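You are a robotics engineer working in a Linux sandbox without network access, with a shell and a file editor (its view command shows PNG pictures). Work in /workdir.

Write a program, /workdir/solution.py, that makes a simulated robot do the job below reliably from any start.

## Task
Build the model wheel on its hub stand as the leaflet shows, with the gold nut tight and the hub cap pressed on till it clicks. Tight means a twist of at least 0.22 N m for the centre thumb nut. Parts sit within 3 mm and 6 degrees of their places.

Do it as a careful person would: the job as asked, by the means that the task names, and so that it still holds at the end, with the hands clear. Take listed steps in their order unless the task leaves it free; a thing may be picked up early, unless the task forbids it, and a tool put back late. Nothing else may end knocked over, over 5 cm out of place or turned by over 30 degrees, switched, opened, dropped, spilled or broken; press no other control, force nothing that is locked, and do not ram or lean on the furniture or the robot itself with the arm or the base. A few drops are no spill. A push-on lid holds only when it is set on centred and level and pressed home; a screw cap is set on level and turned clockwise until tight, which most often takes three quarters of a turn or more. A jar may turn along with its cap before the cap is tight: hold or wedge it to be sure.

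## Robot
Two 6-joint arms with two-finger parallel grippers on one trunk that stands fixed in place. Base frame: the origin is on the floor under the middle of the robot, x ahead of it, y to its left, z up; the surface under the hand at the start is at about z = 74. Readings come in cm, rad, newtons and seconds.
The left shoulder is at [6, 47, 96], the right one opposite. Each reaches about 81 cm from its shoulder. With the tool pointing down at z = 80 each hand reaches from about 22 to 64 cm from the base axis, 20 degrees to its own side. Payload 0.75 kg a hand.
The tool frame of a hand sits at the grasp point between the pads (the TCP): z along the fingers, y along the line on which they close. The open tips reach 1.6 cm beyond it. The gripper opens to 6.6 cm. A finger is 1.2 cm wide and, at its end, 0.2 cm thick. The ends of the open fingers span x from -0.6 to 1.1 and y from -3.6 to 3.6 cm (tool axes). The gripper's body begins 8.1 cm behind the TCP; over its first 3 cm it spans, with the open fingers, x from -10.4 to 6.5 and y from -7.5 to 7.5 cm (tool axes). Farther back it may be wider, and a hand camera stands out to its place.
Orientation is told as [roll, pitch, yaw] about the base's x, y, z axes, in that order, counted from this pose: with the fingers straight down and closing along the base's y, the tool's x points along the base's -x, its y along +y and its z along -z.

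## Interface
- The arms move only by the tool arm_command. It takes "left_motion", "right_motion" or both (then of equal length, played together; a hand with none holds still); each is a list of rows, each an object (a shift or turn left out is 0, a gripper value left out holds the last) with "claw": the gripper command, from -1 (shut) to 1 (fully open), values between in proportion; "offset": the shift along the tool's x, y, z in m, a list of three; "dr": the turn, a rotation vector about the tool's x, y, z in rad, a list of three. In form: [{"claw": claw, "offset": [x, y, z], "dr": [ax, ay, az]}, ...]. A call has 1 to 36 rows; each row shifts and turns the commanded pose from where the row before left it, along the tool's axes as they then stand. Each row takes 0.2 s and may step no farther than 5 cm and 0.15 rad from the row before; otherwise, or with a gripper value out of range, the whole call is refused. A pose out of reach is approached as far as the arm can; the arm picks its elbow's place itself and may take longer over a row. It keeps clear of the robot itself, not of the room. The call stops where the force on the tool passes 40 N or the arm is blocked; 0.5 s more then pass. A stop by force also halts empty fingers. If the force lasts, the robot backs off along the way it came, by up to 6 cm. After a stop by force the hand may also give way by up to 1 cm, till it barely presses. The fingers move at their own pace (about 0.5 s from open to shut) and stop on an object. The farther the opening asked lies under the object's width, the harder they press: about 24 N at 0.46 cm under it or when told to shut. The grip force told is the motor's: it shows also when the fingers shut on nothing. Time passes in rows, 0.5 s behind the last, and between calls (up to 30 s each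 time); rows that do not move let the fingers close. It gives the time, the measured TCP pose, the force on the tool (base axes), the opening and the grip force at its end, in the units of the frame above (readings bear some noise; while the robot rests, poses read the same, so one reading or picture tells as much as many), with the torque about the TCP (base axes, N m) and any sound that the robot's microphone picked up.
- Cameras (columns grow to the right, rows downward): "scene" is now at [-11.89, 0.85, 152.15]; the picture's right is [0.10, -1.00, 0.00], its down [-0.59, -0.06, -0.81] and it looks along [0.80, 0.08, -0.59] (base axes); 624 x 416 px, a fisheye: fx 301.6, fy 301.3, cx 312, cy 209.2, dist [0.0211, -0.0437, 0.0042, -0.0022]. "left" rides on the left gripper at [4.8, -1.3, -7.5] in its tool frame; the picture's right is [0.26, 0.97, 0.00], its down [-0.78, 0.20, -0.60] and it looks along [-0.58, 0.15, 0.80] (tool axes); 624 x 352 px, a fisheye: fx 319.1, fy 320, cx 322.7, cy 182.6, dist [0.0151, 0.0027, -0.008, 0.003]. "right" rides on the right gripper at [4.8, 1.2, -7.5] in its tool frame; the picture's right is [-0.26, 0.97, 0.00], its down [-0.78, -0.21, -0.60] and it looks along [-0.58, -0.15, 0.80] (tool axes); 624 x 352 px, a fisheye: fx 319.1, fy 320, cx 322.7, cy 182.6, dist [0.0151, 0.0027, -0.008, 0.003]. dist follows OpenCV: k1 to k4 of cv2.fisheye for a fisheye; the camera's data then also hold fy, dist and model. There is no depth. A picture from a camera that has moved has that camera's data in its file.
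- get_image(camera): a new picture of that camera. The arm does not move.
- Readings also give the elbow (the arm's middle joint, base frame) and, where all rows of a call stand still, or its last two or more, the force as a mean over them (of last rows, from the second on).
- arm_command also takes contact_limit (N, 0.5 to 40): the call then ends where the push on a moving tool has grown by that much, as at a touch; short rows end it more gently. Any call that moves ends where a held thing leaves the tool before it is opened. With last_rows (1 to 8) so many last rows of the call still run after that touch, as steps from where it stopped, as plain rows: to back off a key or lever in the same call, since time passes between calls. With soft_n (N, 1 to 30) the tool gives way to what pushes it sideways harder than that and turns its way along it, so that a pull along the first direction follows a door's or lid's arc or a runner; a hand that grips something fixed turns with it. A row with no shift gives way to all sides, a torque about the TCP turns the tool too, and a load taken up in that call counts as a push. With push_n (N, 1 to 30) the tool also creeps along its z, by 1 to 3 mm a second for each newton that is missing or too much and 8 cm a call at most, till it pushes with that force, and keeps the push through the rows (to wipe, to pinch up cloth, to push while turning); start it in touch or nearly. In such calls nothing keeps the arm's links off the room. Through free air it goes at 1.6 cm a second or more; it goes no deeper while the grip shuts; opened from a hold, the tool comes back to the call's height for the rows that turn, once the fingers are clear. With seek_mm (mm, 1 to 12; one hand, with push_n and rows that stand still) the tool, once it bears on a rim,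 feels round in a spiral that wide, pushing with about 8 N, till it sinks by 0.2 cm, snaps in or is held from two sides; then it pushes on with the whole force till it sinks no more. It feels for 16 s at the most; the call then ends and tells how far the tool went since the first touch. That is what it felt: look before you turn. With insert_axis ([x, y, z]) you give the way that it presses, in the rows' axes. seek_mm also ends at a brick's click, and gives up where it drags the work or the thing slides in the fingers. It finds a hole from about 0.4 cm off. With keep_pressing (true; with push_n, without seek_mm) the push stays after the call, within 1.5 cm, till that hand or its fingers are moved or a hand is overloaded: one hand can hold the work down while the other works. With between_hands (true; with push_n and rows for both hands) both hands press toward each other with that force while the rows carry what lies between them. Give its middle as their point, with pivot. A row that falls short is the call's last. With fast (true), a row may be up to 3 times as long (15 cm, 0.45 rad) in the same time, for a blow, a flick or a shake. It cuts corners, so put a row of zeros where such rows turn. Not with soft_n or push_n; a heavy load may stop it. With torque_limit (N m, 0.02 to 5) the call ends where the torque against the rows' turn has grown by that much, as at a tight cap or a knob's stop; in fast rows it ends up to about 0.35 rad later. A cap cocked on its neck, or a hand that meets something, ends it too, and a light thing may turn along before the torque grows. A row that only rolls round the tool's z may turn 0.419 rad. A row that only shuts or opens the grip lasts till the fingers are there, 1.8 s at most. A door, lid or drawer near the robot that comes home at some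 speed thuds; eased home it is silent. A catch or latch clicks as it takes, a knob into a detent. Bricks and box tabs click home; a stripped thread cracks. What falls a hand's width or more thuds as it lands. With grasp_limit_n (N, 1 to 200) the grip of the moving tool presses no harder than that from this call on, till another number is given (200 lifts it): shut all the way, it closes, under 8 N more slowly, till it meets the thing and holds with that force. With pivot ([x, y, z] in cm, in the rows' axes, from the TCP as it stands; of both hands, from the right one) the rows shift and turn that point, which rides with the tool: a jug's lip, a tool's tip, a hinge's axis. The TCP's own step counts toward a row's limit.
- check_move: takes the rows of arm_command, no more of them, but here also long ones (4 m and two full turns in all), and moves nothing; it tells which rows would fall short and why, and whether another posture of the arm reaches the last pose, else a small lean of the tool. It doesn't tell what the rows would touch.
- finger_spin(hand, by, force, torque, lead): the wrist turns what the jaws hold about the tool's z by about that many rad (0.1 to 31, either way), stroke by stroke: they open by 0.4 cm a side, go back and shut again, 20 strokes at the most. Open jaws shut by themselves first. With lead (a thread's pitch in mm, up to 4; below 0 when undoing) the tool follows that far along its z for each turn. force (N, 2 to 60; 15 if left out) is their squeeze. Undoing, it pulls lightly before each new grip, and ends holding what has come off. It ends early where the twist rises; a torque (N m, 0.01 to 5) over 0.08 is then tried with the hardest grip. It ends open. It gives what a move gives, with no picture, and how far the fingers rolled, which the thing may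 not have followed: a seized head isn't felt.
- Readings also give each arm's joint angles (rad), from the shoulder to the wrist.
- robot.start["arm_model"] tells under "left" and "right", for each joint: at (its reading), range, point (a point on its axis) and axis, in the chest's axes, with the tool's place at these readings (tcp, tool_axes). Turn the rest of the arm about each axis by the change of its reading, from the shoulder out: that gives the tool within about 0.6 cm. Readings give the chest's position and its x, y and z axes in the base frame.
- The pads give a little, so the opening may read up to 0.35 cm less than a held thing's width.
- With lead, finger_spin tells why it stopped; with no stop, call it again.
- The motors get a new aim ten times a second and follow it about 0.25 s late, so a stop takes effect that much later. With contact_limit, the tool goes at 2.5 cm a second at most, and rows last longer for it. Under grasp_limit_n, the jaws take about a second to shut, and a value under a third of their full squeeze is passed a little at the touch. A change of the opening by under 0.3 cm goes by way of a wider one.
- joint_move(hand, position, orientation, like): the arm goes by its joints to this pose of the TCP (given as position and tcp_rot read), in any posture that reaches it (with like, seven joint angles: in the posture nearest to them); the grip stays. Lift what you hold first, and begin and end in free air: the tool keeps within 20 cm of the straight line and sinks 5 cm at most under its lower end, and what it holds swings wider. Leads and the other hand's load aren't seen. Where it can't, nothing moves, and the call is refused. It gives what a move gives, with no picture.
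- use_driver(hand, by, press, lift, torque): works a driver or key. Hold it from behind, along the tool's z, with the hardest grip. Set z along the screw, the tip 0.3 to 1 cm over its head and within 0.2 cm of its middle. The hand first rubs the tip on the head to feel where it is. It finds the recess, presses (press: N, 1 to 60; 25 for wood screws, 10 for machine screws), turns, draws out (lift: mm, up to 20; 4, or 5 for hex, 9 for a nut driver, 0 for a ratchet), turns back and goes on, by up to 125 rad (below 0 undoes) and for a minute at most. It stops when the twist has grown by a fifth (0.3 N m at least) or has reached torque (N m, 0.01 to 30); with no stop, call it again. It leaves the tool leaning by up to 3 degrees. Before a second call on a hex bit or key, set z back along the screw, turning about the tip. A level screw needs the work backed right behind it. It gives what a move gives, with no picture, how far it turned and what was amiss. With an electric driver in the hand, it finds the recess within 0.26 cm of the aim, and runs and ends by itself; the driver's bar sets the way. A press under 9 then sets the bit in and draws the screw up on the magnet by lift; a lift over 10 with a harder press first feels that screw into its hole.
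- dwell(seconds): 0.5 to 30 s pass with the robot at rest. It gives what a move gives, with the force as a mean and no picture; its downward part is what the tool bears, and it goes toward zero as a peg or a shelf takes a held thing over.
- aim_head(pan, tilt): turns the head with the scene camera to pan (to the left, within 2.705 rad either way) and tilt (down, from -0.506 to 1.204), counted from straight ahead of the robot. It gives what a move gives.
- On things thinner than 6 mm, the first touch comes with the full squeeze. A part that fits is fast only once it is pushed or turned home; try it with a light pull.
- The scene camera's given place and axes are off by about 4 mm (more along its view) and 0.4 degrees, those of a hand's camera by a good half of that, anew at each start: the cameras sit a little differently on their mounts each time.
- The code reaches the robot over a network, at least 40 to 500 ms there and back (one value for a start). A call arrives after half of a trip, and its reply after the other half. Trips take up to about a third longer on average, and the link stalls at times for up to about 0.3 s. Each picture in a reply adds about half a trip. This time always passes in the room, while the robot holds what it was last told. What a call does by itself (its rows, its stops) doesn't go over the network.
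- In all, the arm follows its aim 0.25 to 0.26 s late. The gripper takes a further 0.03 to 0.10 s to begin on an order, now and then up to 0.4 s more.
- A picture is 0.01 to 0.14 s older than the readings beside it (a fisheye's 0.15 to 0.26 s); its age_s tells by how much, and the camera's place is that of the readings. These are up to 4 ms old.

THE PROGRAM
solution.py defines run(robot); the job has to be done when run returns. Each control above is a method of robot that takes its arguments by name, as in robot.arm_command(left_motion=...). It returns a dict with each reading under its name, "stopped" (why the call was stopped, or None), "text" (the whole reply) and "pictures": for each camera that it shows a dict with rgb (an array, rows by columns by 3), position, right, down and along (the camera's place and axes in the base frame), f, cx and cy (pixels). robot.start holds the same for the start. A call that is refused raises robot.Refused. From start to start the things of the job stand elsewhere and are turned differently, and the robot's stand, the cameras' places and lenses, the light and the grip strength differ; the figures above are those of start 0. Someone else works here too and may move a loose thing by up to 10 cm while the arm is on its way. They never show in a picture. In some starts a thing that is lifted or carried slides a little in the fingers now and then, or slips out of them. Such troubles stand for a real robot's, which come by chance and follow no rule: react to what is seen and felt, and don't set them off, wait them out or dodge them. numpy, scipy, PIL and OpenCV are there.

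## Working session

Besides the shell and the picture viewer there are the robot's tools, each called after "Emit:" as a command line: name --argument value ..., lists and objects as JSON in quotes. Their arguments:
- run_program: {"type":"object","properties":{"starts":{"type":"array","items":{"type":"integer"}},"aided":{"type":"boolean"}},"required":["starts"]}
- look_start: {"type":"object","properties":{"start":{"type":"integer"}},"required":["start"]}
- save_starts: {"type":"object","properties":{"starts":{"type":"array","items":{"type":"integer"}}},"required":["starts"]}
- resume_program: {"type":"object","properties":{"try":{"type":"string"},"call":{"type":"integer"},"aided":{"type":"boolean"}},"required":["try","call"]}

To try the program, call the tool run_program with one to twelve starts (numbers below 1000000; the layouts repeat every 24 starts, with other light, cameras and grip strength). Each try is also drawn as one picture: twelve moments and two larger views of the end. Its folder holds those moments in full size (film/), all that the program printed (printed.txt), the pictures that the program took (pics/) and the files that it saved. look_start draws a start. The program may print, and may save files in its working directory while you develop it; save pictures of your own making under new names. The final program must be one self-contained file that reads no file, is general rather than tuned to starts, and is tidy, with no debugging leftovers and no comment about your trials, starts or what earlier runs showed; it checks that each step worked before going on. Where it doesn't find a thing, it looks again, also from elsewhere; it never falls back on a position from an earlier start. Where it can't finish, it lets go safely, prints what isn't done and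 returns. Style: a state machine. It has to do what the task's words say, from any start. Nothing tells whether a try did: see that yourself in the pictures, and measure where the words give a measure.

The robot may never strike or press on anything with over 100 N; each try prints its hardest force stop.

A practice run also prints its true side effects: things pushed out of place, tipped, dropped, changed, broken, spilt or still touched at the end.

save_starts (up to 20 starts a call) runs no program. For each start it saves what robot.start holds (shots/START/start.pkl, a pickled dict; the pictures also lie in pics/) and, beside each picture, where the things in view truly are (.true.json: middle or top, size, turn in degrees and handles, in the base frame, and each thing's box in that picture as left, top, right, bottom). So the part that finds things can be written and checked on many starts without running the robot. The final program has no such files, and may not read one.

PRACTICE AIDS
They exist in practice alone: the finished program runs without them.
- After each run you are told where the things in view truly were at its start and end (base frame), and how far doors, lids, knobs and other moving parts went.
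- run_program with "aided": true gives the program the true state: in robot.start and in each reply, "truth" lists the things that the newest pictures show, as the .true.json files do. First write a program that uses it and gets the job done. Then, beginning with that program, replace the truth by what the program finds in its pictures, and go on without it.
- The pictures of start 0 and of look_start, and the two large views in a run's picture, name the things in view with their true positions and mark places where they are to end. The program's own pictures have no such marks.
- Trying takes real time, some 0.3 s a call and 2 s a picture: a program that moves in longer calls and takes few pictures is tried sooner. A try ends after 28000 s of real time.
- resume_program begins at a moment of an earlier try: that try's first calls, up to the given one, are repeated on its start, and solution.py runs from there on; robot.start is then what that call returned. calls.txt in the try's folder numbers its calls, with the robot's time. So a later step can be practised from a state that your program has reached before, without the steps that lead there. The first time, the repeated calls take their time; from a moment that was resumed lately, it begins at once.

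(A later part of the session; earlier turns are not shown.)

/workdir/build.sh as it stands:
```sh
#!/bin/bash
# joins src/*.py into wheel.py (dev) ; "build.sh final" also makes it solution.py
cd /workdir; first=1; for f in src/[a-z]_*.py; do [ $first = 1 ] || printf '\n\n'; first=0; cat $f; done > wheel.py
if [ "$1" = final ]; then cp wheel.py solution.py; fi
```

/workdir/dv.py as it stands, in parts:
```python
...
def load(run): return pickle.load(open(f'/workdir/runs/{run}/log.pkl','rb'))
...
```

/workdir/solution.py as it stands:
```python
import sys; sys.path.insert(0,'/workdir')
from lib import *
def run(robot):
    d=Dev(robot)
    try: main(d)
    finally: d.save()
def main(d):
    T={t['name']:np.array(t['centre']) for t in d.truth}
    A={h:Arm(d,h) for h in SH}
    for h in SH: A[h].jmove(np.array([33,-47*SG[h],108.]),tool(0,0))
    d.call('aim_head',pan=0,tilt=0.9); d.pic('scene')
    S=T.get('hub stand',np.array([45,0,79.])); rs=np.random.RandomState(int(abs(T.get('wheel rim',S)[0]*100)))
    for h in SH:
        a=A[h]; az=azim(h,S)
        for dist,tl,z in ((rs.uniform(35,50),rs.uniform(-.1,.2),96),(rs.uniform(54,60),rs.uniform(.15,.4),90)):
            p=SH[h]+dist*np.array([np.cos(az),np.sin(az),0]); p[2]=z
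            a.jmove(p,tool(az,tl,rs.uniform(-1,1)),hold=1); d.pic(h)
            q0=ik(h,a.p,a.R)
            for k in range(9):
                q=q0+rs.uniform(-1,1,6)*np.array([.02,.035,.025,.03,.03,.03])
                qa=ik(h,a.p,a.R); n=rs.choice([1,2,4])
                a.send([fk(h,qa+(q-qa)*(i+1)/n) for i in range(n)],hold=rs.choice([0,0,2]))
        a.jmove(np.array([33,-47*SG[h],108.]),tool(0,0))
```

```bash
cd /workdir; cat src/a_base.py
```

```text
"""Build the model wheel on its hub stand.

The program keeps a model of the table (parts, arms and cameras, with their uncertainty), corrects it by
matching the parts' edges in every picture, and works through the leaflet as a state machine.
Lengths are in cm, angles in rad, poses are 4 x 4 matrices and twists are (turn, shift).
"""
import cv2
import numpy as np
from scipy.ndimage import gaussian_filter1d, maximum_filter1d
from scipy.spatial import ConvexHull
from scipy.spatial.transform import Rotation

PI = np.pi
UP = np.array([0.0, 0.0, 1.0])
HANDS = ("left", "right")
TABLE_Z, MAT_Z = 74.0, 75.2
MAT_HALF = np.array([15.5, 41.0])


# ---------------------------------------------------------------------------------------------- poses

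def norm(v):
    return np.linalg.norm(v, axis=-1)


def unit(v):
    return v / np.maximum(norm(v), 1e-12)[..., None]


def wrap(angle, period=2 * PI):
    return (angle + period / 2) % period - period / 2


def pose(rotation=np.eye(3), position=(0, 0, 0)):
    T = np.eye(4)
    T[:3, :3], T[:3, 3] = rotation, position
    return T


def shift(x=0.0, y=0.0, z=0.0):
    return pose(position=(x, y, z))


def spin(axis, angle):
    """Turns about one of the coordinate axes; the angle may be an array."""
    T = np.zeros(np.shape(angle) + (4, 4)) + np.eye(4)
    i, j = (axis + 1) % 3, (axis + 2) % 3
    T[..., i, i] = T[..., j, j] = np.cos(angle)
    T[..., j, i], T[..., i, j] = np.sin(angle), -np.sin(angle)
    return T


def rx(angle):
    return spin(0, angle)


def ry(angle):
    return spin(1, angle)


def rz(angle):
    return spin(2, angle)


def inverse(T):
    return np.linalg.inv(T)


def apply(T, points):
    return np.asarray(points) @ np.swapaxes(T[..., :3, :3], -1, -2) + (T[:3, 3] if T.ndim == 2 else T[:, None, :3, 3])


def twisted(twist):
    return pose(cv2.Rodrigues(np.array(twist[:3], float))[0], twist[3:])


def twist_of(T):
    return np.r_[Rotation.from_matrix(T[:3, :3]).as_rotvec(), T[:3, 3]]


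def blend(A, B, share):
    return A @ twisted(share * twist_of(inverse(A) @ B))


def adjoint(T):
    A = np.zeros((6, 6))
    A[:3, :3] = A[3:, 3:] = T[:3, :3]
    A[3:, :3] = np.cross(T[:3, 3], T[:3, :3], axisb=0, axisc=0)
    return A


def aligning(a, b):
    """The smallest turn that takes direction a to direction b."""
    axis = np.cross(a, b)
    return twisted(np.r_[unit(axis) * np.arctan2(norm(axis), np.dot(a, b)), 0, 0, 0])


def turned_about(point, turn, T):
    return shift(*point) @ turn @ shift(*-np.asarray(point)) @ T


def angle_between(a, b):
    return np.arccos(np.clip(np.sum(unit(a) * unit(b), -1), -1, 1))


def sigmas(turn, move):
    return np.r_[np.broadcast_to(turn, 3), np.broadcast_to(move, 3)]


# ----------------------------------------------------------------------------------------- kinematics

UPPER_ARM, FOREARM, HAND_LENGTH, KINK = 30.59, 30.0, 19.97, 0.1962
SHOULDER = {"left": np.array([6.0, 47.0, 96.0]), "right": np.array([6.0, -47.0, 96.0])}
FINGERS_DOWN = ry(PI)


def chain(hand, q):
    """The frames of the six joints and, last, of the tool."""
    frames = [shift(*SHOULDER[hand]) @ rz(q[..., 0])]
    for step in (ry(q[..., 1]), shift(z=UPPER_ARM) @ ry(q[..., 2]), shift(z=FOREARM) @ rz(q[..., 3]),
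                 ry(q[..., 4]), rz(q[..., 5]), shift(z=HAND_LENGTH)):
        frames.append(frames[-1] @ step)
    return frames


def forward(hand, q):
    return chain(hand, q)[-1]


def joints_for(hand, T):
    """Joint angles for tool poses; the elbow's bend is 0 where a pose is out of reach."""
    wrist = T[..., :3, 3] - HAND_LENGTH * T[..., :3, 2] - SHOULDER[hand]
    waist = np.arctan2(wrist[..., 1], wrist[..., 0])
    bend = np.arccos(np.clip((norm(wrist) ** 2 - UPPER_ARM ** 2 - FOREARM ** 2) / (2 * UPPER_ARM * FOREARM), -1, 1))
    lift = (np.arctan2(norm(wrist[..., :2]), wrist[..., 2])
            - np.arctan2(FOREARM * np.sin(bend), UPPER_ARM + FOREARM * np.cos(bend)))
    M = ry(-lift - bend) @ rz(-waist) @ T
    return np.stack([waist, lift, bend, np.arctan2(M[..., 1, 2], M[..., 0, 2]),
                     np.arccos(np.clip(M[..., 2, 2], -1, 1)), np.arctan2(M[..., 2, 1], -M[..., 2, 0])], -1)


def strain(q):
    """How awkward postures are; infinite near the joints' ends and near singular postures."""
    room = np.stack([q[..., 2] - 0.36, 2.6 - q[..., 2], q[..., 4] - 0.3, 2.1 - q[..., 4], 1.35 - q[..., 1],
                     2.85 - abs(q[..., 5]), 1.7 - abs(q[..., 3]), 1.5 - abs(q[..., 0])], -1)
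    cost = (np.maximum(0.3 - room, 0) ** 2).sum(-1) * 12 + 0.03 * q[..., 5] ** 2 + 0.1 * q[..., 3] ** 2
    return np.where(room.min(-1) < 0, np.inf, cost)


def bearing(hand, point):
    return np.arctan2(point[1] - SHOULDER[hand][1], point[0] - SHOULDER[hand][0])


# --------------------------------------------------------------------------------------------- shapes

GREY, RED, BLUE, GOLD, GREEN, ANY = range(6)


def polygon(radius, corners, start=0.0):
    angles = start + np.arange(corners) * 2 * PI / corners
    return radius * np.c_[np.cos(angles), np.sin(angles)]


def rectangle(x0, x1, y0, y1):
    return np.array([[x0, y0], [x1, y0], [x1, y1], [x0, y1]], float)


def at_height(outline, z):
    return np.c_[outline, np.full(len(outline), z)]


class Shape:
    """A rigid thing: edges to look for, triangles that hide what is behind, and solids to keep clear of."""

    def __init__(self, tone, step):
        self.tone, self.step = tone, step
        self.triangles, self.edges, self.rings, self.hulls = [], [], [], []

    def loft(self, rings, closed=False, skip=()):
        """Adds a skin over rings that run anticlockwise and go up the outside; skip lists rings with no edge."""
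        V = np.array(rings, float)
        A, B = (V, np.roll(V, -1, 0)) if closed else (V[:-1], V[1:])
        A1, B1 = np.roll(A, -1, 1), np.roll(B, -1, 1)
        N = unit(np.cross(B1 - A, B - A1))
        self.triangles += [np.stack(corners, 2).reshape(-1, 3, 3) for corners in ((A, A1, B1), (A, B1, B))]
        below, above = np.roll(N, 1, 0), N
        if not closed:
            ends = []
            for ring in (V[0, ::-1], V[-1]):
                middle, following = ring.mean(0), np.roll(ring, -1, 0)
                self.triangles.append(np.stack([ring, following, np.broadcast_to(middle, ring.shape)], 1))
                ends.append(np.broadcast_to(unit(np.cross(ring - middle, following - middle).sum(0)), V[:1].shape))
            below, above = np.concatenate([ends[0], N]), np.concatenate([N, ends[1]])
        keep = [i for i in range(len(V)) if i not in skip]
        self.add_edges(V[keep], np.roll(V, -1, 1)[keep], below[keep], above[keep])
        self.add_edges(A, B, np.roll(N, 1, 1), N)
        return self

    def add_edges(self, *columns):
        start, end, side_a, side_b = [np.reshape(c, (-1, 3)) for c in columns]
        counts = np.maximum(1, np.round(norm(end - start) / self.step)).astype(int)
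        i = np.repeat(np.arange(len(counts)), counts)
        share = (np.arange(len(i)) - (np.cumsum(counts) - counts)[i] + 0.5) / counts[i]
        self.edges.append(np.stack([start[i] + (end - start)[i] * share[:, None], unit(end - start)[i],
                                    side_a[i], side_b[i]], 1))

    def lathe(self, profile, corners, closed=False, skip=(), solids=None):
        radii, heights = np.array(profile, float).T
        self.rings += solids or [(radii.min() if closed else -radii.max(), radii.max(), heights.min(), heights.max())]
        circle = polygon(np.cos(PI / corners) ** -0.5, corners)
        return self.loft([at_height(circle * r, z) for r, z in profile], closed, skip)

    def block(self, *layers, frame=np.eye(4), skip=()):
        """Adds a convex block from layers of (outline, height)."""
        rings = [apply(frame, at_height(*layer)) for layer in layers]
        self.hulls.append(np.unique(ConvexHull(np.concatenate(rings)).equations.round(4), axis=0))
        return self.loft(rings, skip=skip)

    def done(self):
        self.triangles = np.concatenate(self.triangles)
        self.points, self.along, self.side_a, self.side_b = np.concatenate(self.edges).transpose(1, 0, 2)
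        self.crease = np.sum(self.side_a * self.side_b, 1) < 0.7
        corners = np.unique(self.triangles.reshape(-1, 3).round(3), axis=0)
        self.corners = corners[ConvexHull(corners).vertices]
        self.middle = (corners.min(0) + corners.max(0)) / 2
        self.radius = norm(corners - self.middle).max()
        self.probes = self.points[np.unique(np.round(self.points / max(0.5, self.radius / 7)), axis=0, return_index=True)[1]]
        return self

    def hides(self, eye, points):
        """Which of the points this shape hides from the eye (all in its own frame)."""
        distance = norm(points - eye)
        rays = (points - eye) / distance[:, None]
        hidden = np.zeros(len(points), bool)
        near = np.nonzero(norm(np.cross(rays, self.middle - eye)) < self.radius)[0]
        if len(near):
            a, b, c = (self.triangles - eye).transpose(1, 0, 2)
            normal = np.cross(b - a, c - a)
            front = np.sum(normal * a, 1) < 0
            a, b, c, normal, rays = [v.astype(np.float32) for v in (a[front], b[front], c[front], normal[front], rays[near])]
            hit = (rays @ np.cross(a, b).T < 0) & (rays @ np.cross(b, c).T < 0) & (rays @ np.cross(c, a).T < 0)
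            ray, face = np.nonzero(hit)
            depth = np.sum(normal[face] * a[face], 1) / np.minimum(np.sum(normal[face] * rays[ray], 1), -1e-9)
            hidden[near[ray[depth < distance[near[ray]] - 0.15]]] = True
        return hidden

    def distance(self, points):
        """About how far points in its own frame lie outside this shape."""
        gaps = [(points @ hull[:, :3].T + hull[:, 3]).max(-1) for hull in self.hulls]
        r, z = norm(points[..., :2]), points[..., 2]
        for r0, r1, z0, z1 in self.rings:
            across, height = np.maximum(r0 - r, r - r1), np.maximum(z0 - z, z - z1)
            gaps.append(np.hypot(np.maximum(across, 0), np.maximum(height, 0)) + np.minimum(np.maximum(across, height), 0))
        return np.min(gaps, 0)


FIFTH = 2 * PI / 5
TAB_ANGLE, TAB_RADIUS = -0.3 * PI, 5.5
AXLE_TOP = 8.4


def make_shapes():
    mat = Shape(GREEN, 0.8)
    outline = rectangle(-MAT_HALF[0], MAT_HALF[0], -MAT_HALF[1], MAT_HALF[1])
    mat.block((outline, 0), (outline, MAT_Z - TABLE_Z), skip=[0])

    stand = Shape(GREY, 0.2)
    stand.lathe([(7.5, 0), (7.5, 1.12)], 56).lathe([(2.23, 1.12), (2.23, 2.13)], 28, skip=[0])
    stand.lathe([(1.22, 2.13), (1.22, 3.6)], 20, skip=[1]).lathe([(0.55, 5.05), (0.55, AXLE_TOP - 0.03)], 16, skip=[0])
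    stand.block(*[(polygon(r, 5, PI), z) for r, z in ((1.2, 3.6), (1.2, 4.78), (1.0, 5.05))], skip=[0])
    tab = rectangle(TAB_RADIUS - 0.25, TAB_RADIUS + 0.25, -0.78, 0.78)
    stand.block((tab, 1.12), (tab, 2.17), frame=rz(TAB_ANGLE))

    disc = Shape(GREY, 0.25)
    disc.lathe([(1.28, 0), (4.6, 0), (4.6, 0.54), (2.38, 0.54), (2.38, 1.57), (1.28, 1.57)], 40, closed=True,
               solids=[(1.28, 4.6, 0, 0.6), (1.28, 2.4, 0, 1.6)])

    caliper = Shape(RED, 0.12)
    body, jaw = rectangle(-0.15, 1.25, -1.39, 1.39), rectangle(-1.22, -0.15, -1.18, 1.18)
    caliper.block((body, 0), (body, 2.25)).block((jaw, 1.67), (jaw, 2.29))

    rim = Shape(GREY, 0.25)
    rim.lathe([(6.65, 0), (7.6, 0), (7.6, 0.33), (6.94, 0.33), (6.94, 3.6), (6.65, 3.6)], 56, closed=True,
              solids=[(6.65, 7.6, 0, 0.35), (6.65, 6.95, 0, 3.6)])
    rim.lathe([(2.22, 2.1), (2.22, 3.43)], 28, skip=[0], solids=[(1.0, 2.22, 2.1, 3.45)])
    spoke = rectangle(2.15, 6.65, -0.48, 0.48)
    for k in range(5):
        rim.block((spoke, 2.3), (spoke, 3.27), frame=rz(k * FIFTH), skip=[0])
    keyhole = at_height(polygon(1.22, 5, PI), 3.44)
    rim.add_edges(keyhole, np.roll(keyhole, 1, 0), [UP] * 5, [unit(UP * 0.6 - unit(p - 3.44 * UP)) for p in keyhole])

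    tyre = Shape(GREY, 0.3)
    tyre.lathe([(7.15, 0), (8.7, 0), (9.2, 0.55), (9.2, 2.85), (8.7, 3.4), (7.15, 3.4)], 56, closed=True)

    def washer(tone, hole, radius, height):
        return Shape(tone, 0.12).lathe([(hole, 0), (radius, 0), (radius, height), (hole, height)], 24, closed=True)

    insert = Shape(BLUE, 0.15)
    arc = np.linspace(-0.56, 0.56, 9)
    plate = np.r_[np.c_[6.46 * np.cos(arc) - 5.06, 6.46 * np.sin(arc)], [[-1.45, 2.09], [-1.45, -2.09]]]
    insert.block((plate, 0), (plate, 0.82))
    insert.block((rectangle(-1.11, 1.11, -0.3, 0.3), 0.82), (rectangle(-0.56, 0.97, -0.3, 0.3), 2.02))

    cap = Shape(BLUE, 0.12)
    cap.lathe([(0.02, 1.1), (0.6, 1.1), (0.6, 0), (1.25, 0), (1.25, 1.18), (0.75, 1.48), (0.02, 1.57)], 24, closed=True,
              solids=[(0.6, 1.25, 0, 1.3), (-1, 1, 1.1, 1.6)])

    shapes = dict(mat=mat, stand=stand, disc=disc, caliper=caliper, rim=rim, tyre=tyre, insert=insert, cap=cap,
                  spacer=washer(GREY, 0.64, 1.82, 0.86), nut=washer(GOLD, 0.59, 1.74, 1.27))
    return {kind: shape.done() for kind, shape in shapes.items()}


SHAPES = make_shapes()

# Cuts through the finger on the +y side, from its root to its tip; y counts from the gripping face.
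FINGER = np.array([at_height(np.array(outline), z) for outline, z in (
    ([(-3.3, 0.9), (1.8, 0.9), (1.8, 3.1), (-3.3, 3.1)], -8.1),
    ([(-2.7, 0.6), (2.8, 0.6), (2.8, 2.75), (-2.7, 2.75)], -6.1),
    ([(-2.4, 0.55), (3.05, 0.55), (3.05, 2.65), (-2.4, 2.65)], -5.0),
    ([(-2.0, 0.52), (1.95, 0.5), (2.03, 2.53), (-2.0, 2.53)], -4.0),
    ([(-0.07, 0.0), (0.9, 0.0), (0.9, 0.24), (-0.07, 0.24)], 1.5))])
FINGERTIP = np.array([0.42, 0.0, 1.5])
PALM = (((-2.8, 2.8), (-7.5, 7.5), (-11.5, -8.1)), ((-10.4, -5.0), (-2.3, 2.3), (-13.5, -8.1)),
        ((3.5, 6.5), (-2.8, 2.8), (-9.5, -6.8)), ((-3.0, 3.0), (-3.0, 3.0), (-23.0, -11.5)))


def finger_cuts(opening, cuts=FINGER):
    """Both fingers' cuts at this opening, each running anticlockwise."""
    near = cuts + [0, opening / 2, 0]
    return near, (near * [1, -1, 1])[:, ::-1]


def finger_ends(opening):
    """The fingers' free ends, whose outlines tell how the camera sits on the hand."""
    shape = Shape(ANY, 0.15)
    for cuts in finger_cuts(opening, np.array([0.72 * FINGER[3] + 0.28 * FINGER[4], FINGER[4]])):
        shape.loft(cuts, skip=[0])
    shape.done().crease[:] = False
    return shape


def hand_points(opening):
    """Points on the skin of the hand, closest together at the fingertips."""
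    shares = np.array([0, 0.06, 0.13, 0.22, 0.32, 0.43, 0.55, 0.7, 0.85])[:, None, None]
    cuts = np.concatenate([FINGER[:4], FINGER[4] + shares * (FINGER[3] - FINGER[4])])
    cuts = np.concatenate([cuts, (cuts + np.roll(cuts, 1, 1))[:, 1::2] / 2], 1)
    boxes = [np.stack(np.meshgrid(*[np.linspace(a, b, int((b - a) / 3) + 2) for a, b in box]), -1) for box in PALM]
    return np.concatenate([p.reshape(-1, 3) for p in (*finger_cuts(opening, cuts), *boxes)])
```

```bash
cd /workdir; cat src/b_vision.py; cat src/c_world.py
```

```text
# --------------------------------------------------------------------------------------------- vision

def soft(x):
    return np.clip(0.5 + x, 0, 1)


class View:
    """One fisheye picture and the pose that its camera is believed to have had."""

    def __init__(self, camera, picture, white):
        self.camera, self.white = camera, white
        self.image = cv2.GaussianBlur(np.asarray(picture["rgb"], np.float32), (0, 0), 0.7)
        self.size = np.array(self.image.shape[1::-1])
        left, _, right = np.linalg.svd(np.array([picture["right"], picture["down"], picture["along"]]).T)
        self.told = self.pose = pose(left @ right, picture["position"])
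        self.focal = np.array([picture["f"], picture["fy"]])
        self.centre = np.array([picture["cx"], picture["cy"]])
        self.lens = np.r_[np.array(picture["dist"])[::-1], 1.0]
        self.covered = np.zeros(self.image.shape[:2], np.uint8)

    @property
    def eye(self):
        return self.pose[:3, 3]

    def pixels(self, points):
        local = (np.asarray(points) - self.eye) @ self.pose[:3, :3]
        off_axis = np.maximum(norm(local[..., :2]), 1e-9)
        angle = np.arctan2(off_axis, local[..., 2])
        bent = angle * np.polyval(self.lens, np.minimum(angle, 1.35) ** 2)
        return local[..., :2] * (bent / off_axis)[..., None] * self.focal + self.centre

    def rays(self, pixels):
        flat = (np.asarray(pixels, float) - self.centre) / self.focal
        angle = bent = np.maximum(norm(flat), 1e-9)
        for _ in range(6):
            angle = bent / np.polyval(self.lens, np.minimum(angle, 1.35) ** 2)
        local = np.concatenate([flat * (np.sin(angle) / bent)[..., None], np.cos(angle)[..., None]], -1)
        return local @ self.pose[:3, :3].T

    def cover_fingers(self, tool, opening):
        shares = np.linspace(0, 1, 5)[:, None, None]
        for cuts in finger_cuts(opening):
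            slices = np.concatenate([a + shares * (b - a) for a, b in zip(cuts, cuts[1:])])
            for pair in zip(slices, slices[1:]):
                corners = self.pixels(apply(tool, np.concatenate(pair))).round().astype(np.int32)
                cv2.fillConvexPoly(self.covered, cv2.convexHull(corners), 1)
        self.covered = cv2.dilate(self.covered, np.ones((7, 7), np.uint8))

    def shows(self, pixels):
        inside = np.all((pixels > 3) & (pixels < self.size - 4), -1)
        column, row = np.moveaxis(np.clip(pixels, 0, self.size - 1).round().astype(int), -1, 0)
        return inside & (self.covered[row, column] == 0)

    def colours(self, pixels):
        column, row = np.moveaxis(np.atleast_2d(pixels).astype(np.float32), -1, 0)
        return cv2.remap(self.image, column, row, cv2.INTER_LINEAR, borderMode=cv2.BORDER_REPLICATE)

    def likeness(self, colours, tone):
        """From 0 to 1, how well colours fit a tone; hues count from that of the mat."""
        logs = np.log((colours + 6) / (self.white + 6))
        red, blue = logs[..., 0] - logs[..., 1], logs[..., 2] - logs[..., 1]
        if tone == RED:
            return soft((red + 0.8 * blue - 0.5) / 0.3)
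        if tone == BLUE:
            return soft((blue - red - 0.35) / 0.3)
        if tone == GOLD:
            return soft((-blue - 0.55) / 0.2) * soft((0.3 - red - 0.8 * blue) / 0.2)
        if tone == GREEN:
            return soft((0.075 - np.hypot(red, 0.6 * blue)) / 0.05)
        if tone == GREY:
            return soft((red - 0.05) / 0.05) * soft((0.26 - red + blue) / 0.14) * soft((0.12 + red - blue) / 0.1)
        return np.ones(red.shape)


class Marks:
    """The points at which a posed shape should show edges in a view, and the edges found near them."""

    def __init__(self, view, shape, T, occluders=(), spacing=3, masked=True):
        self.view, self.shape = view, shape
        eye = apply(inverse(T), view.eye)
        front_a, front_b = [np.sum((eye - shape.points) * side, 1) > 0 for side in (shape.side_a, shape.side_b)]
        outline = front_a != front_b
        i = np.nonzero(outline | (shape.crease & front_a))[0]
        pixels = view.pixels(apply(T, shape.points[i]))
        keep = np.unique((pixels // spacing) @ [1, 4096], return_index=True)[1]
        i, pixels = i[keep], pixels[keep]
        self.total = max(len(i), 1)
        keep = view.shows(pixels) if masked else np.all((pixels > 3) & (pixels < view.size - 4), -1)
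        for other, where in ((shape, T), *occluders):
            back = inverse(where)
            keep[keep] = ~other.hides(apply(back, view.eye), apply(back @ T, shape.points[i[keep]]))
        self.index, self.outline = i[keep], outline[i[keep]]
        self.place(T)

    def __len__(self):
        return len(self.index)

    def place(self, T):
        points = self.shape.points[self.index]
        self.pixels = self.view.pixels(apply(T, points))
        slopes = np.stack([self.view.pixels(apply(T, points + step)) - self.pixels for step in 1e-3 * np.eye(3)], 2) / 1e-3
        along = unit(np.einsum("nij,nj->ni", slopes, self.shape.along[self.index]))
        normal = np.c_[-along[:, 1], along[:, 0]]
        gain = np.einsum("ni,nij->nj", normal, slopes)
        sign = np.where(np.sum(gain * (self.shape.side_a + self.shape.side_b)[self.index], 1) < 0, -1, 1)[:, None]
        self.normal, gain = normal * sign, gain * sign
        self.gain = np.c_[np.cross(points, gain), gain]
        return self

    def scan(self, reach):
        """Measures the edge strength across each mark, favouring outlines that have the thing's tone inside."""
        steps = np.arange(-reach - 3, reach + 3.01, 0.5)
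        across = self.pixels[:, None] + self.normal[:, None] * steps[:, None]
        along = (self.normal[:, ::-1] * [1.5, -1.5])[:, None]
        colours = sum(self.view.colours(across + k * along) for k in (-1, 0, 1)) / 3
        change = (colours[:, 2:] - colours[:, :-2])[:, 3:-3]
        level = gaussian_filter1d(colours, 5, axis=1, mode="nearest")[:, 4:-4] + 6
        brightness = np.sum(change * unit(level), 2) ** 2
        strength = np.sqrt(brightness + 25 * np.maximum(np.sum(change ** 2, 2) - brightness, 0)) / (norm(level) + 60)
        likeness = self.view.likeness(colours, self.shape.tone)
        self.steps, self.strength = steps[4:-4], strength
        self.inside, self.outside = likeness[:, :-8], likeness[:, 8:]
        peaks = (strength >= maximum_filter1d(strength, 3, axis=1)) & (strength > 0.022)
        peaks[:, [0, -1]] = False
        self.peaks = peaks * np.minimum(strength / 0.09, 1) * (0.25 + 0.75 * self.inside)
        return self

    def match(self, expected, width):
        """Offsets of the likeliest edges near the expected offsets, and how much to trust each."""
        scores = self.peaks * np.exp(-0.5 * ((self.steps - expected[:, None]) / width) ** 2)
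        rows, best = np.arange(len(self)), np.clip(scores.argmax(1), 1, len(self.steps) - 2)
        a, b, c = [self.strength[rows, best + k] for k in (-1, 0, 1)]
        offsets = self.steps[best] + 0.5 * np.clip(0.5 * (a - c) / np.minimum(a - 2 * b + c, -1e-9), -1, 1)
        return offsets, self.peaks[rows, best] / (1 + ((offsets - expected) / (0.6 * width)) ** 4)

    def evidence(self, twist, width):
        """Normal equations for a twist from the marks' pose; outlines may all be a little wide or narrow."""
        offsets, weights = self.match(self.gain @ twist, width)
        rows = np.c_[self.gain, self.outline]
        H, b = rows.T @ (rows * weights[:, None]) / 0.6, rows.T @ (weights * offsets) / 0.6
        share = H[:6, 6] / (H[6, 6] + 0.4 ** -2)
        return H[:6, :6] - np.outer(share, H[6, :6]), b[:6] - share * b[6]

    def support(self, twist=np.zeros(6)):
        """For each mark, from 0 to 1, how well the picture bears it out."""
        return self.match(self.gain @ twist, 1.6)[1]

    def agreement(self, twist=np.zeros(6)):
        weights = np.where(self.outline, 1.0, 0.4)
        return weights @ self.support(twist) / max(weights.sum(), 1e-9)


def hunt(marks, gains, rounds=(3.0, 2.2, 1.6, 1.2)):
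    """Searches widely for the unit-variance unknowns that put most marks on edges; gains are in pixels."""
    random = np.random.RandomState(0)
    pick = np.linspace(0, len(gains) - 1, min(len(gains), 260)).astype(int)
    peaks, gains, steps = np.concatenate([m.peaks for m in marks])[pick], gains[pick].astype(np.float32), marks[0].steps
    count = gains.shape[1]
    trials = np.r_[np.zeros((1, count)), 1.1 * random.randn(1500, count)]
    for blur in rounds:
        field = np.minimum(gaussian_filter1d(peaks, 2 * blur, axis=1) * 5 * blur, 1)
        field = np.pad(field - 0.7 * field.mean(1, keepdims=True), ((0, 0), (1, 1))).astype(np.float32)
        columns = np.clip(((gains @ trials.T.astype(np.float32) - steps[0]) * 2 + 1.5).astype(np.int32), 0, len(steps) + 1)
        scores = np.take_along_axis(field, columns, 1).sum(0) - 0.7 * np.sum(trials ** 2, 1)
        best = trials[np.argsort(-scores)[:30]]
        spread = np.linalg.cholesky(np.linalg.inv(gains.T @ gains / len(gains) * count / blur ** 2 + 2 * np.eye(count)))
        trials = np.r_[best, best[random.randint(30, size=700)] + random.randn(700, count) @ spread.T]
    return best[0]


def rough_fit(marks, covariance):
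    """Twists (six numbers for each of the marks' shapes) that bring the marks near their edges."""
    values, vectors = np.linalg.eigh(covariance)
    root = vectors * np.sqrt(np.maximum(values, 0))
    gains = np.concatenate([m.gain @ root[6 * k:6 * k + 6] for k, m in enumerate(marks)])
    blur = np.percentile(norm(gains), 80)
    if blur < 1.0:
        return np.zeros(len(root))
    modes = np.linalg.svd(gains, full_matrices=False)[2][:6].T
    reach = int(min(3 * blur + 3, 45))
    return root @ modes @ hunt([m.scan(reach) for m in marks], gains @ modes)
# ---------------------------------------------------------------------------------------- world model

ARM_ERRORS = dict(joints=[0.008, 0.012, 0.015, 0.025, 0.025, 0.025], sag=[1e-4, 0.006, 0.012, 0.02, 0.03, 1e-4],
                  base=sigmas(0.004, 0.2), play=sigmas(0.003, 0.05), mount=sigmas(0.003, [0.22, 0.2, 0.25]))


class Body:
    """A thing whose pose is kept relative to its parent: the room (None), a hand or the stand."""

    def __init__(self, kind, local, block):
        self.kind, self.shape, self.local, self.block = kind, SHAPES[kind], local, block
        self.parent = None
        self.sure = False
        self.seen = 0.0
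        self.shown = 0.0


class World:
    """A Kalman filter over the things' poses and the errors of the arms and cameras."""

    def __init__(self, start):
        self.blocks, self.errors, self.covariance = {}, np.zeros(0), np.zeros((0, 0))
        self.bodies, self.joints, self.openings, self.mounts, self.pictured = {}, {}, {}, {}, {}
        self.whites = dict.fromkeys(HANDS + ("scene",))
        self.leaflet = None
        self.new_block("scene", sigmas(0.008, [0.35, 0.35, 0.5]))
        self.read(start)
        for hand in HANDS:
            for name, sigma in ARM_ERRORS.items():
                self.new_block((hand, name), sigma)
            camera = View(hand, start["pictures"][hand], None).told
            self.mounts[hand] = inverse(forward(hand, self.joints[hand])) @ camera

    def new_block(self, key, sigma):
        if key not in self.blocks:
            self.blocks[key] = slice(len(self.errors), len(self.errors) + 6)
            self.errors, self.covariance = np.pad(self.errors, (0, 6)), np.pad(self.covariance, (0, 6))
        block = self.blocks[key]
        self.covariance[block] = self.covariance[:, block] = self.errors[block] = 0
        self.covariance[block, block] = np.diag(np.square(sigma))
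        return block

    def read(self, reply):
        for hand in HANDS:
            turn = Rotation.from_euler("xyz", reply[hand + "_tcp_rot"]).as_matrix()
            self.joints[hand] = joints_for(hand, pose(turn, reply[hand + "_position"]) @ FINGERS_DOWN)
            self.openings[hand] = reply[hand + "_width"]

    def put(self, name, kind, T, sigma, parent=None):
        """Starts afresh on a thing at the pose T, given relative to its parent."""
        body = self.bodies[name] = Body(kind, T, self.new_block(name, sigma))
        body.parent = parent
        return body

    def loosen(self, name, sigma):
        block = self.blocks[name]
        self.covariance[block, block] += np.diag(np.square(sigma))

    def tool_frame(self, hand, q=None):
        """The tool's true pose at these readings, and its twist for each error of the filter."""
        q = self.joints[hand] if q is None else q
        error = {name: self.errors[self.blocks[hand, name]] for name in ARM_ERRORS}
        frames = chain(hand, q)
        axes = np.array([T[:3, k] for T, k in zip(frames, (2, 1, 1, 2, 1, 2))])
        origins = np.array([T[:3, 3] for T in frames])
        weights = ((2, 0.9, origins[2]), (4, 0.5, origins[4]), (6, 0.8, (origins[4] + origins[6]) / 2))
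        load = sum(mass * np.cross(at - origins[:6], axes)[:, 2] * (np.arange(6) < carried) for carried, mass, at in weights) / 50
        shoulder = shift(*SHOULDER[hand])
        T = (shoulder @ twisted(error["base"]) @ inverse(shoulder)
             @ forward(hand, q + error["joints"] + error["sag"] * load) @ twisted(error["play"]))
        screws = np.c_[axes, np.cross(origins[:6], axes)].T
        J = np.zeros((6, len(self.errors)))
        for name, columns in dict(joints=screws, sag=screws * load, base=adjoint(shoulder), play=adjoint(T)).items():
            J[:, self.blocks[hand, name]] = columns
        return T, J

    def tool(self, hand, q=None):
        return self.tool_frame(hand, q)[0]

    def readings_for(self, hand, T):
        """The joint readings at which the tool truly has the pose T."""
        aim = q = joints_for(hand, T)
        for _ in range(3):
            q = q + wrap(aim - joints_for(hand, self.tool(hand, q)))
        return q

    def frame(self, name):
        if name is None:
            return np.eye(4), np.zeros((6, len(self.errors)))
        if name in HANDS:
            return self.tool_frame(name)
        body = self.bodies[name]
        T, J = self.frame(body.parent)
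        T = T @ body.local
        J[:, body.block] += adjoint(T)
        return T, J

    def pose(self, name):
        return self.frame(name)[0]

    def middle(self, name):
        return apply(self.pose(name), self.bodies[name].shape.middle)

    def mount(self, hand):
        return self.mounts[hand] @ twisted(self.errors[self.blocks[hand, "mount"]])

    def camera_frame(self, view):
        if view.camera in HANDS:
            T, J = self.tool_frame(view.camera)
            T, block = T @ self.mount(view.camera), self.blocks[view.camera, "mount"]
        else:
            block = self.blocks["scene"]
            T, J = view.told @ twisted(self.errors[block]), self.frame(None)[1]
        J[:, block] += adjoint(T)
        return T, J

    def attach(self, name, parent):
        """Lets a thing ride with another parent from now on."""
        body = self.bodies[name]
        (T, J), (parent_T, parent_J) = self.frame(name), self.frame(parent)
        change = np.eye(len(self.errors))
        change[body.block] = adjoint(inverse(T)) @ (J - parent_J)
        self.covariance = change @ self.covariance @ change.T
        body.local, body.parent = inverse(parent_T) @ T, parent

    def correct(self, A, H, b, noise):
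        """Takes in normal equations H, b on the quantities A x, which bear noise of their own."""
        spread = self.covariance @ A.T
        gain = spread @ np.linalg.inv(np.eye(len(A)) + H @ (A @ spread + np.diag(noise)))
        self.errors = self.errors + gain @ b
        self.covariance = self.covariance - gain @ H @ spread.T
        self.covariance = (self.covariance + self.covariance.T) / 2
        for body in self.bodies.values():
            body.local = body.local @ twisted(self.errors[body.block])
            self.errors[body.block] = 0

    def pin(self, name, target, sigma, parent=None):
        """Tells the filter that a thing has the pose target relative to parent, to within sigma."""
        (T, J), (parent_T, parent_J) = self.frame(name), self.frame(parent)
        H = np.diag(np.asarray(sigma, float) ** -2)
        self.correct(adjoint(inverse(T)) @ (J - parent_J), H, H @ twist_of(inverse(T) @ parent_T @ target), np.zeros(6))

    def view(self, camera, picture):
        """Wraps a new picture. A hand's play is drawn anew as far as the hand has moved since its last one."""
        view = View(camera, picture, self.whites[camera])
        if camera in HANDS:
            told = view.told @ inverse(self.mounts[camera])
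            self.joints[camera] = joints_for(camera, told)
            moved = twist_of(inverse(self.pictured.get(camera, told)) @ told)
            kept, block = 0.85 * np.exp(-norm(moved[:3]) / 0.5 - norm(moved[3:]) / 10), self.blocks[camera, "play"]
            self.errors[block] *= kept
            self.covariance[block] *= kept
            self.covariance[:, block] *= kept
            self.loosen((camera, "play"), np.sqrt(1 - kept ** 2) * ARM_ERRORS["play"])
            self.pictured[camera] = told
        view.pose = self.camera_frame(view)[0]
        if camera in HANDS:
            view.cover_fingers(self.tool(camera), self.openings[camera])
        if "mat" in self.bodies:
            self.balance(view)
        return view

    def balance(self, view):
        """Takes the mat's colour in this view as the standard for hues."""
        grid = np.stack(np.meshgrid(*[np.arange(2 - half, half - 1, 1.0) for half in MAT_HALF], [1.2]), -1).reshape(-1, 3)
        points = apply(self.pose("mat"), grid)
        points = points[view.shows(view.pixels(points))]
        for shape, T in self.solids(without=["mat"]):
            points = points[~shape.hides(apply(inverse(T), view.eye), apply(inverse(T), points))]
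        if len(points) > 60:
            colours = view.colours(view.pixels(points))[0]
            greenness = colours[:, 1] / (colours[:, 0] + colours[:, 2] + 1)
            self.whites[view.camera] = np.median(colours[greenness >= np.percentile(greenness, 20)], 0)
        view.white = self.whites["scene"] if self.whites[view.camera] is None else self.whites[view.camera]

    def solids(self, without=()):
        return [(body.shape, self.pose(name)) for name, body in self.bodies.items() if name not in without]

    def track(self, view, without=()):
        """Corrects the model by a view, and notes for each thing how much of it is shown and how well it is seen."""
        camera_J = self.camera_frame(view)[1]
        things = {}
        for name, body in self.bodies.items():
            body.seen = body.shown = 0.0
            if name not in without:
                things[name] = (body.shape, *self.frame(name))
        hand = view.camera
        if hand in HANDS and self.openings[hand] > 4 and all(b.parent != hand for b in self.bodies.values()):
            things["fingers"] = (finger_ends(self.openings[hand]), *self.tool_frame(hand))
        names = list(things)
        span = {name: slice(6 * k, 6 * k + 6) for k, name in enumerate(names)}
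        A = np.concatenate([adjoint(inverse(T)) @ (J - camera_J) for _, T, J in things.values()])
        noise = np.concatenate([sigmas(0.02 / shape.radius, 0.012) ** 2 for shape, _, _ in things.values()])
        prior = A @ self.covariance @ A.T + np.diag(noise)
        H, b, twists, posterior = np.zeros_like(prior), np.zeros(len(A)), np.zeros(len(A)), prior

        def posed(name):
            return things[name][1] @ twisted(twists[span[name]])

        def marks_of(name):
            others = [(things[n][0], posed(n)) for n in names if n not in (name, "fingers", "mat") and name != "fingers"]
            return Marks(view, things[name][0], posed(name), others, 5 if name == "mat" else 3, name != "fingers")

        def settle(marks, widths):
            nonlocal twists, posterior
            origin = twists.copy()
            for width in widths:
                for name, m in marks.items():
                    s = span[name]
                    H[s, s], b[s] = m.evidence(twists[s] - origin[s], width)
                    b[s] += H[s, s] @ origin[s]
                    if width == widths[-1] and m.agreement(twists[s] - origin[s]) < 0.4:
                        H[s, s], b[s] = 0, 0
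                posterior = prior @ np.linalg.inv(np.eye(len(A)) + H @ prior)
                twists = posterior @ b
            return {name: m.agreement((twists - origin)[span[name]]) for name, m in marks.items()}

        anchors = [n for n in names if n != "fingers" and self.bodies[n].sure and self.bodies[n].parent not in HANDS]
        others = sorted(set(names) - set(anchors), key=lambda n: (n != "fingers", -things[n][0].radius, n))
        found = []
        for group in [[n for n in others if n == "fingers"], anchors] + [[n] for n in others if n != "fingers"]:
            marks = {name: m for name in group for m in [marks_of(name)] if len(m) >= 10}
            if marks:
                rows = np.concatenate([np.arange(len(A))[span[name]] for name in marks])
                twists[rows] += rough_fit(list(marks.values()), posterior[np.ix_(rows, rows)])
                settle({name: m.place(posed(name)).scan(5) for name, m in marks.items()}, (2.5, 2.0, 1.5, 1.4))
                found += marks
        marks = {name: marks_of(name) for name in found}
        for name in found:
            if len(marks[name]) < 10:
                del marks[name]
                H[span[name], span[name]], b[span[name]] = 0, 0
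        agreements = settle({name: m.scan(3) for name, m in marks.items()}, (1.5, 1.2, 1.1))
        self.correct(A, H, b, noise)
        view.pose = self.camera_frame(view)[0]
        for name in set(marks) - {"fingers"}:
            body = self.bodies[name]
            body.seen, body.shown = agreements[name], len(marks[name]) / marks[name].total
            body.sure = body.sure or (hand in HANDS and body.seen > 0.6 and len(marks[name]) > 25)

    def over_mat(self, points):
        """How far points lie inside the mat's outline."""
        return np.min(MAT_HALF - abs(apply(inverse(self.pose("mat")), points)[..., :2]), -1)

    def ground(self, points):
        return np.where(self.over_mat(points) > 0, MAT_Z, TABLE_Z)
```

```bash
cd /workdir; cat dv.py u1.py; cat lib.py
```

```text
import os
os.environ.setdefault('OPENBLAS_NUM_THREADS','1')
import pickle, time, sys
from wheel import *
np.set_printoptions(precision=2,suppress=True,linewidth=200)
KIND={'brake disc':'disc','brake caliper':'caliper','wheel rim':'rim','model tyre':'tyre','spacer collar':'spacer','spoke insert':'insert','centre thumb nut':'nut','hub cap':'cap','hub stand':'stand','wheel board':'mat'}
def load(run): return pickle.load(open(f'/workdir/runs/{run}/log.pkl','rb'))
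def truth_poses(truth):
    out={};k=0
    for t in truth:
        if t['name'] not in KIND: continue
        kind=name=KIND[t['name']]
        if kind=='insert': name=f'insert{k}'; k+=1
        out[name]=(kind,shift(*t['centre'])@rz(np.radians(t['yaw']+(90 if kind=='mat' else 0)))@shift(z=-t['size'][2]/2),t['tilt'])
    return out
def overlay(view,solids,sc=2,flip=True,text=None):
    im=cv2.resize(view.image[:,:,::-1].astype(np.uint8),None,fx=sc,fy=sc,interpolation=cv2.INTER_CUBIC)
    c,_=cv2.findContours(cv2.resize(view.covered,None,fx=sc,fy=sc),cv2.RETR_LIST,cv2.CHAIN_APPROX_NONE); cv2.drawContours(im,c,-1,(255,0,255),1)
    for k,(sh,T) in enumerate(solids):
        m=Marks(view,sh,T,[s for j,s in enumerate(solids) if j!=k])
        if not len(m): continue
        for p,s in zip((m.pixels+.5)*sc-.5,m.scan(3).support()): cv2.circle(im,(int(p[0]*16),int(p[1]*16)),12,(0,255,255) if s>0.4 else (0,0,255),-1,shift=4)
    if flip and view.camera!='scene': im=im[::-1,::-1].copy()
    if text: cv2.putText(im,text,(5,18),0,0.6,(0,255,255),2)
    return im
def sheet(ims,cols,name='a'):
    ims=list(ims); H=max(i.shape[0] for i in ims); W=max(i.shape[1] for i in ims); ims=[cv2.copyMakeBorder(i,0,H-i.shape[0],0,W-i.shape[1],0) for i in ims]
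    while len(ims)%cols: ims.append(ims[0]*0)
    cv2.imwrite(f'/workdir/v/{name}.png',np.vstack([np.hstack(ims[k:k+cols]) for k in range(0,len(ims),cols)]))
from dv import *
ims=[];X=[]
for run in sys.argv[1:]:
    L=load(run); w=World(L[0][2]); truth=[r for n,k,r in L if n=='get_image' and k['camera']=='scene'][0]['truth']; TP=truth_poses(truth)
    for name,(kind,T,tilt) in TP.items():
        if not tilt: w.put(name,kind,T,sigmas([.003,.003,.03],[.3,.3,.02])).sure=kind in('mat','stand')
    for i,(n,k,r) in enumerate(L):
        if 'left_position' in r: w.read(r)
        if n=='get_image':
            t=time.time(); v=w.view(k['camera'],r['pictures'][k['camera']]); p0=v.pose; w.track(v); d=twist_of(inverse(p0)@v.pose)
            if len(sys.argv)<4: print(i,k['camera'],'%.2fs'%(time.time()-t),np.degrees(d[:3]),d[3:],' '.join(f'{n[:3]}{b.seen:.2f}' for n,b in w.bodies.items() if b.shown))
            ims.append(overlay(v,w.solids(),1.5,text=str(i)))
    print(run,'err',np.abs([(w.pose(n)-TP[n][1])[:2,3] for n in w.bodies]).max(0),np.array([(w.pose(n)-TP[n][1])[:2,3] for n in w.bodies]).mean(0))
    X+=[np.concatenate([w.errors[w.blocks[h,k]] for k in ARM_ERRORS]) for h in HANDS]
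np.set_printoptions(precision=4); print(np.mean(X,0).reshape(-1,6)); print(np.std(X,0).reshape(-1,6))
sheet(ims[:6],2)
import numpy as np, os, sys, pickle, cv2
from scipy.spatial.transform import Rotation as Ro
R0=np.diag([-1.,1,-1])
def rot(rpy): return Ro.from_euler('xyz',rpy).as_matrix()@R0
def rv(v): return Ro.from_rotvec(v).as_matrix()
def Rz(a): return rv([0,0,a])
def Ry(a): return rv([0,a,0])
def Rx(a): return rv([a,0,0])
def lg(R): return Ro.from_matrix(R).as_rotvec()
SH={'left':np.array([6,47,96.]),'right':np.array([6,-47,96.])}
def azim(h,p): return np.arctan2(p[1]-SH[h][1],p[0]-SH[h][0])
def tool(az,tilt,spin=0): return Rz(az)@Ry(-tilt)@Rz(spin)@R0
def wdist(h,p,R): return np.linalg.norm(np.array(p)-19.97*R[:,2]-SH[h])
class Dev:
    def __init__(s,robot):
        s.rb=robot; s.r=robot.start; s.log=[]; s.truth=robot.start.get('truth',[])
        s.keep('start',{},robot.start)
    def keep(s,name,kw,r):
        s.log.append((name,kw,r))
    def call(s,name,**kw):
        r=getattr(s.rb,name)(**kw); s.keep(name,kw,r)
        if 'left_position' in r: s.r=r
        if 'truth' in r: s.truth=r['truth']
        return r
    def save(s): pickle.dump(s.log,open('log.pkl','wb'))
    def pose(s,h): return np.array(s.r[h+'_position']),rot(s.r[h+'_tcp_rot'])
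    def rows(s,p0,Ra,p,Rb,claw=None,step=3,astep=0.12,hold=0):
        v=lg(Ra.T@Rb); p=np.array(p,float)
        n=int(max(1,np.ceil(np.linalg.norm(p-p0)/step),np.ceil(np.linalg.norm(v)/astep)))
        rows=[];R=Ra
        for i in range(n):
            rows.append({'offset':list(R.T@(p-p0)/n/100),'dr':list(v/n)})
            if claw is not None: rows[-1]['claw']=claw
            R=R@rv(v/n)
        return rows+[{}]*hold
    def go(s,h,p,R,claw=None,step=3,hold=0,quiet=False,**kw):
        p0,Ra=s.pose(h)
        rows=s.rows(p0,Ra,p,R,claw,step,hold=hold)
        for i in range(0,len(rows),36):
            r=s.call('arm_command',**{h+'_motion':rows[i:i+36]},**kw)
        p1,R1=s.pose(h)
        if not quiet: print('go',h,np.round(p,2),'err',np.round(p1-p,2),np.round(np.degrees(lg(R1@R.T)),1),'F',r[h+'_force'],'w',r[h+'_width'],r['stopped'],r['time_s'],'wd %.1f'%wdist(h,p,R))
        return r
    def pic(s,c):
        r=s.call('get_image',camera=c); return r['pictures'][c]
    def things(s,name): return [t for t in s.truth if name in t['name']]

UP,FORE,HAND,KINK=30.59,30.0,19.97,0.1962
SG={'left':-1,'right':1}
def fk(h,q):
    s=SG[h]; A=Rz(s*q[0]); 
    el=SH[h]+A@Ry(q[1]+KINK)@[0,0,UP]; B=A@Ry(q[1]+q[2]); w=el+B@[0,0,FORE]
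    R=B@Rz(s*q[3])@Ry(q[4])@Rz(s*q[5]); return w+HAND*R[:,2],R
def ik(h,p,R,near=None):
    s=SG[h]; w=np.array(p)-HAND*R[:,2]-SH[h]; az=np.arctan2(w[1],w[0]); r=np.hypot(w[0],w[1]); D=np.hypot(r,w[2])
    c=(D*D-UP*UP-FORE*FORE)/(2*UP*FORE)
    if c>1: return None
    b=np.arccos(c); a=np.arctan2(r,w[2])-np.arctan2(FORE*np.sin(b),UP+FORE*np.cos(b))
    M=(Rz(az)@Ry(a+b)).T@R
    q=np.array([s*az,a-KINK,b+KINK,s*np.arctan2(M[1,2],M[0,2]),np.arccos(np.clip(M[2,2],-1,1)),s*np.arctan2(M[2,1],-M[2,0])])
    return q
def jq(r,h): q=r[h+'_joint angles']; return np.array(q[:2]+q[3:])
class Arm:
    """keeps the commanded pose"""
    def __init__(s,d,h): s.d=d; s.h=h; s.p,s.R=d.pose(h)
    def send(s,poses,claw=None,hold=0,**kw):
        rows=[]
        for p,R in poses:
            rows.append({'offset':list(s.R.T@(p-s.p)/100),'dr':list(lg(s.R.T@R))}); s.p,s.R=np.array(p,float),R
        rows+=[{} for _ in range(hold)]
        if claw is not None: rows[0]['claw']=claw
        for i in range(0,len(rows),36):
            r=s.d.call('arm_command',**{s.h+'_motion':rows[i:i+36]},**kw)
            s.d.log[-1][1]['cmd']=(s.h,s.p,s.R)
            if 'reach' in r['text'] or r['stopped']: print('!!',r['stopped'],[l for l in r['text'].split('\n') if 'reach' in l])
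        return r
    def jmove(s,p,R,claw=None,hold=1,**kw):
        a=ik(s.h,s.p,s.R); b=ik(s.h,p,R)
        assert b is not None,('reach',p)
        n=1
        while True:
            P=[fk(s.h,a+(b-a)*i/n) for i in range(n+1)]
            if all(np.linalg.norm(x[0]-y[0])<4.5 and np.linalg.norm(lg(x[1].T@y[1]))<0.14 for x,y in zip(P,P[1:])): break
            n+=1
        return s.send(P[1:],claw,hold,**kw)
    def line(s,p,R=None,step=3,claw=None,hold=1,**kw):
        R=s.R if R is None else R; p=np.array(p,float); v=lg(s.R.T@R)
        n=int(max(1,np.ceil(np.linalg.norm(p-s.p)/step),np.ceil(np.linalg.norm(v)/0.12)))
        return s.send([(s.p+(p-s.p)*i/n,s.R@rv(v*i/n)) for i in range(1,n+1)],claw,hold,**kw)
    def show(s,tag=''):
        p,R=s.d.pose(s.h); qc=ik(s.h,s.p,s.R); q=ik(s.h,p,R)
        print(tag,s.h,np.round(s.p,2),'err',np.round(p-s.p,2),'dq mrad',np.round(1000*(q-qc)).astype(int) if q is not None else None,'F',s.d.r[s.h+'_force'],s.d.r[s.h+'_wrist_torque'],'w',s.d.r[s.h+'_width'],s.d.r['time_s'])
```

```bash
cd /workdir; ./build.sh; cat > d1.py <<'E'
from dv import *
for run in ['008_start24','007_start10']:
    L=load(run); print([(i,n,k.get('camera','')) for i,(n,k,r) in enumerate(L)][:14])
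    print(L[0][2].keys())
L=load('008_start24'); r=L[4][2]; print(r.keys()); p=r['pictures']['scene']; print({k:v for k,v in p.items() if k!='rgb'})
print([ (t['name'],t['centre'],t['size'],t['yaw'],t['tilt']) for t in r['truth']])
E
python d1.py; python u1.py 008_start24 2>&1 | tail -20
```

```text
[(0, 'start', ''), (1, 'arm_command', ''), (2, 'arm_command', ''), (3, 'aim_head', ''), (4, 'get_image', 'scene'), (5, 'arm_command', ''), (6, 'get_image', 'left'), (7, 'arm_command', ''), (8, 'arm_command', ''), (9, 'arm_command', ''), (10, 'arm_command', ''), (11, 'arm_command', ''), (12, 'arm_command', ''), (13, 'arm_command', '')]
dict_keys(['stopped', 'text', 'time_s', 'left_position', 'left_tcp_rot', 'left_force', 'left_wrist_torque', 'left_width', 'left_finger_force', 'left_joint angles', 'left_elbow', 'right_position', 'right_tcp_rot', 'right_force', 'right_wrist_torque', 'right_width', 'right_finger_force', 'right_joint angles', 'right_elbow', 'chest position', 'chest axes', 'head pan, tilt', 'truth', 'pictures', 'arm_model'])
[(0, 'start', ''), (1, 'arm_command', ''), (2, 'arm_command', ''), (3, 'aim_head', ''), (4, 'get_image', 'scene'), (5, 'arm_command', ''), (6, 'arm_command', ''), (7, 'get_image', 'left'), (8, 'arm_command', ''), (9, 'arm_command', ''), (10, 'get_image', 'left'), (11, 'arm_command', ''), (12, 'arm_command', ''), (13, 'get_image', 'left')]
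dict_keys(['stopped', 'text', 'time_s', 'left_position', 'left_tcp_rot', 'left_force', 'left_wrist_torque', 'left_width', 'left_finger_force', 'left_joint angles', 'left_elbow', 'right_position', 'right_tcp_rot', 'right_force', 'right_wrist_torque', 'right_width', 'right_finger_force', 'right_joint angles', 'right_elbow', 'chest position', 'chest axes', 'head pan, tilt', 'truth', 'pictures', 'arm_model'])
dict_keys(['stopped', 'text', 'taken', 'truth', 'pictures'])
{'position': array([-13.06,  -0.  , 149.92]), 'right': array([-0., -1.,  0.]), 'down': array([-0.78,  0.  , -0.62]), 'along': array([ 0.62, -0.  , -0.78]), 'f': 301.6, 'cx': 312.0, 'cy': 209.2, 'fy': 301.3, 'dist': array([ 0.02, -0.04,  0.  , -0.  ]), 'model': 'fisheye', 'age_s': 0.165}
[('brake disc', [52.7, 24.5, 76.0], [9.2, 9.2, 1.6], -10.0, 0), ('brake caliper', [38.6, -11.4, 76.4], [2.5, 2.8, 2.4], 120.0, 0), ('wheel rim', [54.9, -18.8, 77.0], [15.2, 15.2, 3.6], 119.0, 0), ('model tyre', [35.1, 34.2, 76.9], [18.4, 18.4, 3.4], 173.0, 0), ('spacer collar', [59.3, 6.0, 75.5], [3.6, 3.6, 0.9], 145.0, 42), ('spoke insert', [50.1, -39.3, 76.2], [2.8, 6.9, 2.1], -93.0, 0), ('spoke insert', [29.6, -43.0, 75.7], [2.8, 6.9, 2.1], 1.0, 13), ('spoke insert', [27.2, -24.3, 75.9], [2.8, 6.9, 2.1], -142.0, 28), ('spoke insert', [34.8, -42.7, 75.7], [2.8, 6.9, 2.1], 16.0, 14), ('spoke insert', [39.2, -33.8, 76.2], [2.8, 6.9, 2.1], -154.0, 0), ('centre thumb nut', [63.6, 18.3, 74.6], [3.5, 3.5, 1.3], -162.0, 0), ('hub cap', [31.2, 15.0, 76.0], [2.5, 2.5, 1.6], 19.0, 0)]
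Traceback (most recent call last):
  File "/workdir/u1.py", line 10, in <module>
    t=time.time(); v=w.view(k['camera'],r['pictures'][k['camera']]); p0=v.pose; w.track(v); d=twist_of(inverse(p0)@v.pose)
                                                                                ~~~~~~~^^^
  File "/workdir/wheel.py", line 758, in track
    twists[rows] += rough_fit(list(marks.values()), posterior[np.ix_(rows, rows)])
                    ~~~~~~~~~^^^^^^^^^^^^^^^^^^^^^^^^^^^^^^^^^^^^^^^^^^^^^^^^^^^^^
  File "/workdir/wheel.py", line 531, in rough_fit
    return root @ modes @ hunt([m.scan(reach) for m in marks], gains @ modes)
                                ~~~~~~^^^^^^^
  File "/workdir/wheel.py", line 470, in scan
    likeness = self.view.likeness(colours, self.shape.tone)
  File "/workdir/wheel.py", line 410, in likeness
    logs = np.log((colours + 6) / (self.white + 6))
                                   ~~~~~~~~~~~^~~
TypeError: unsupported operand type(s) for +: 'NoneType' and 'int'
```

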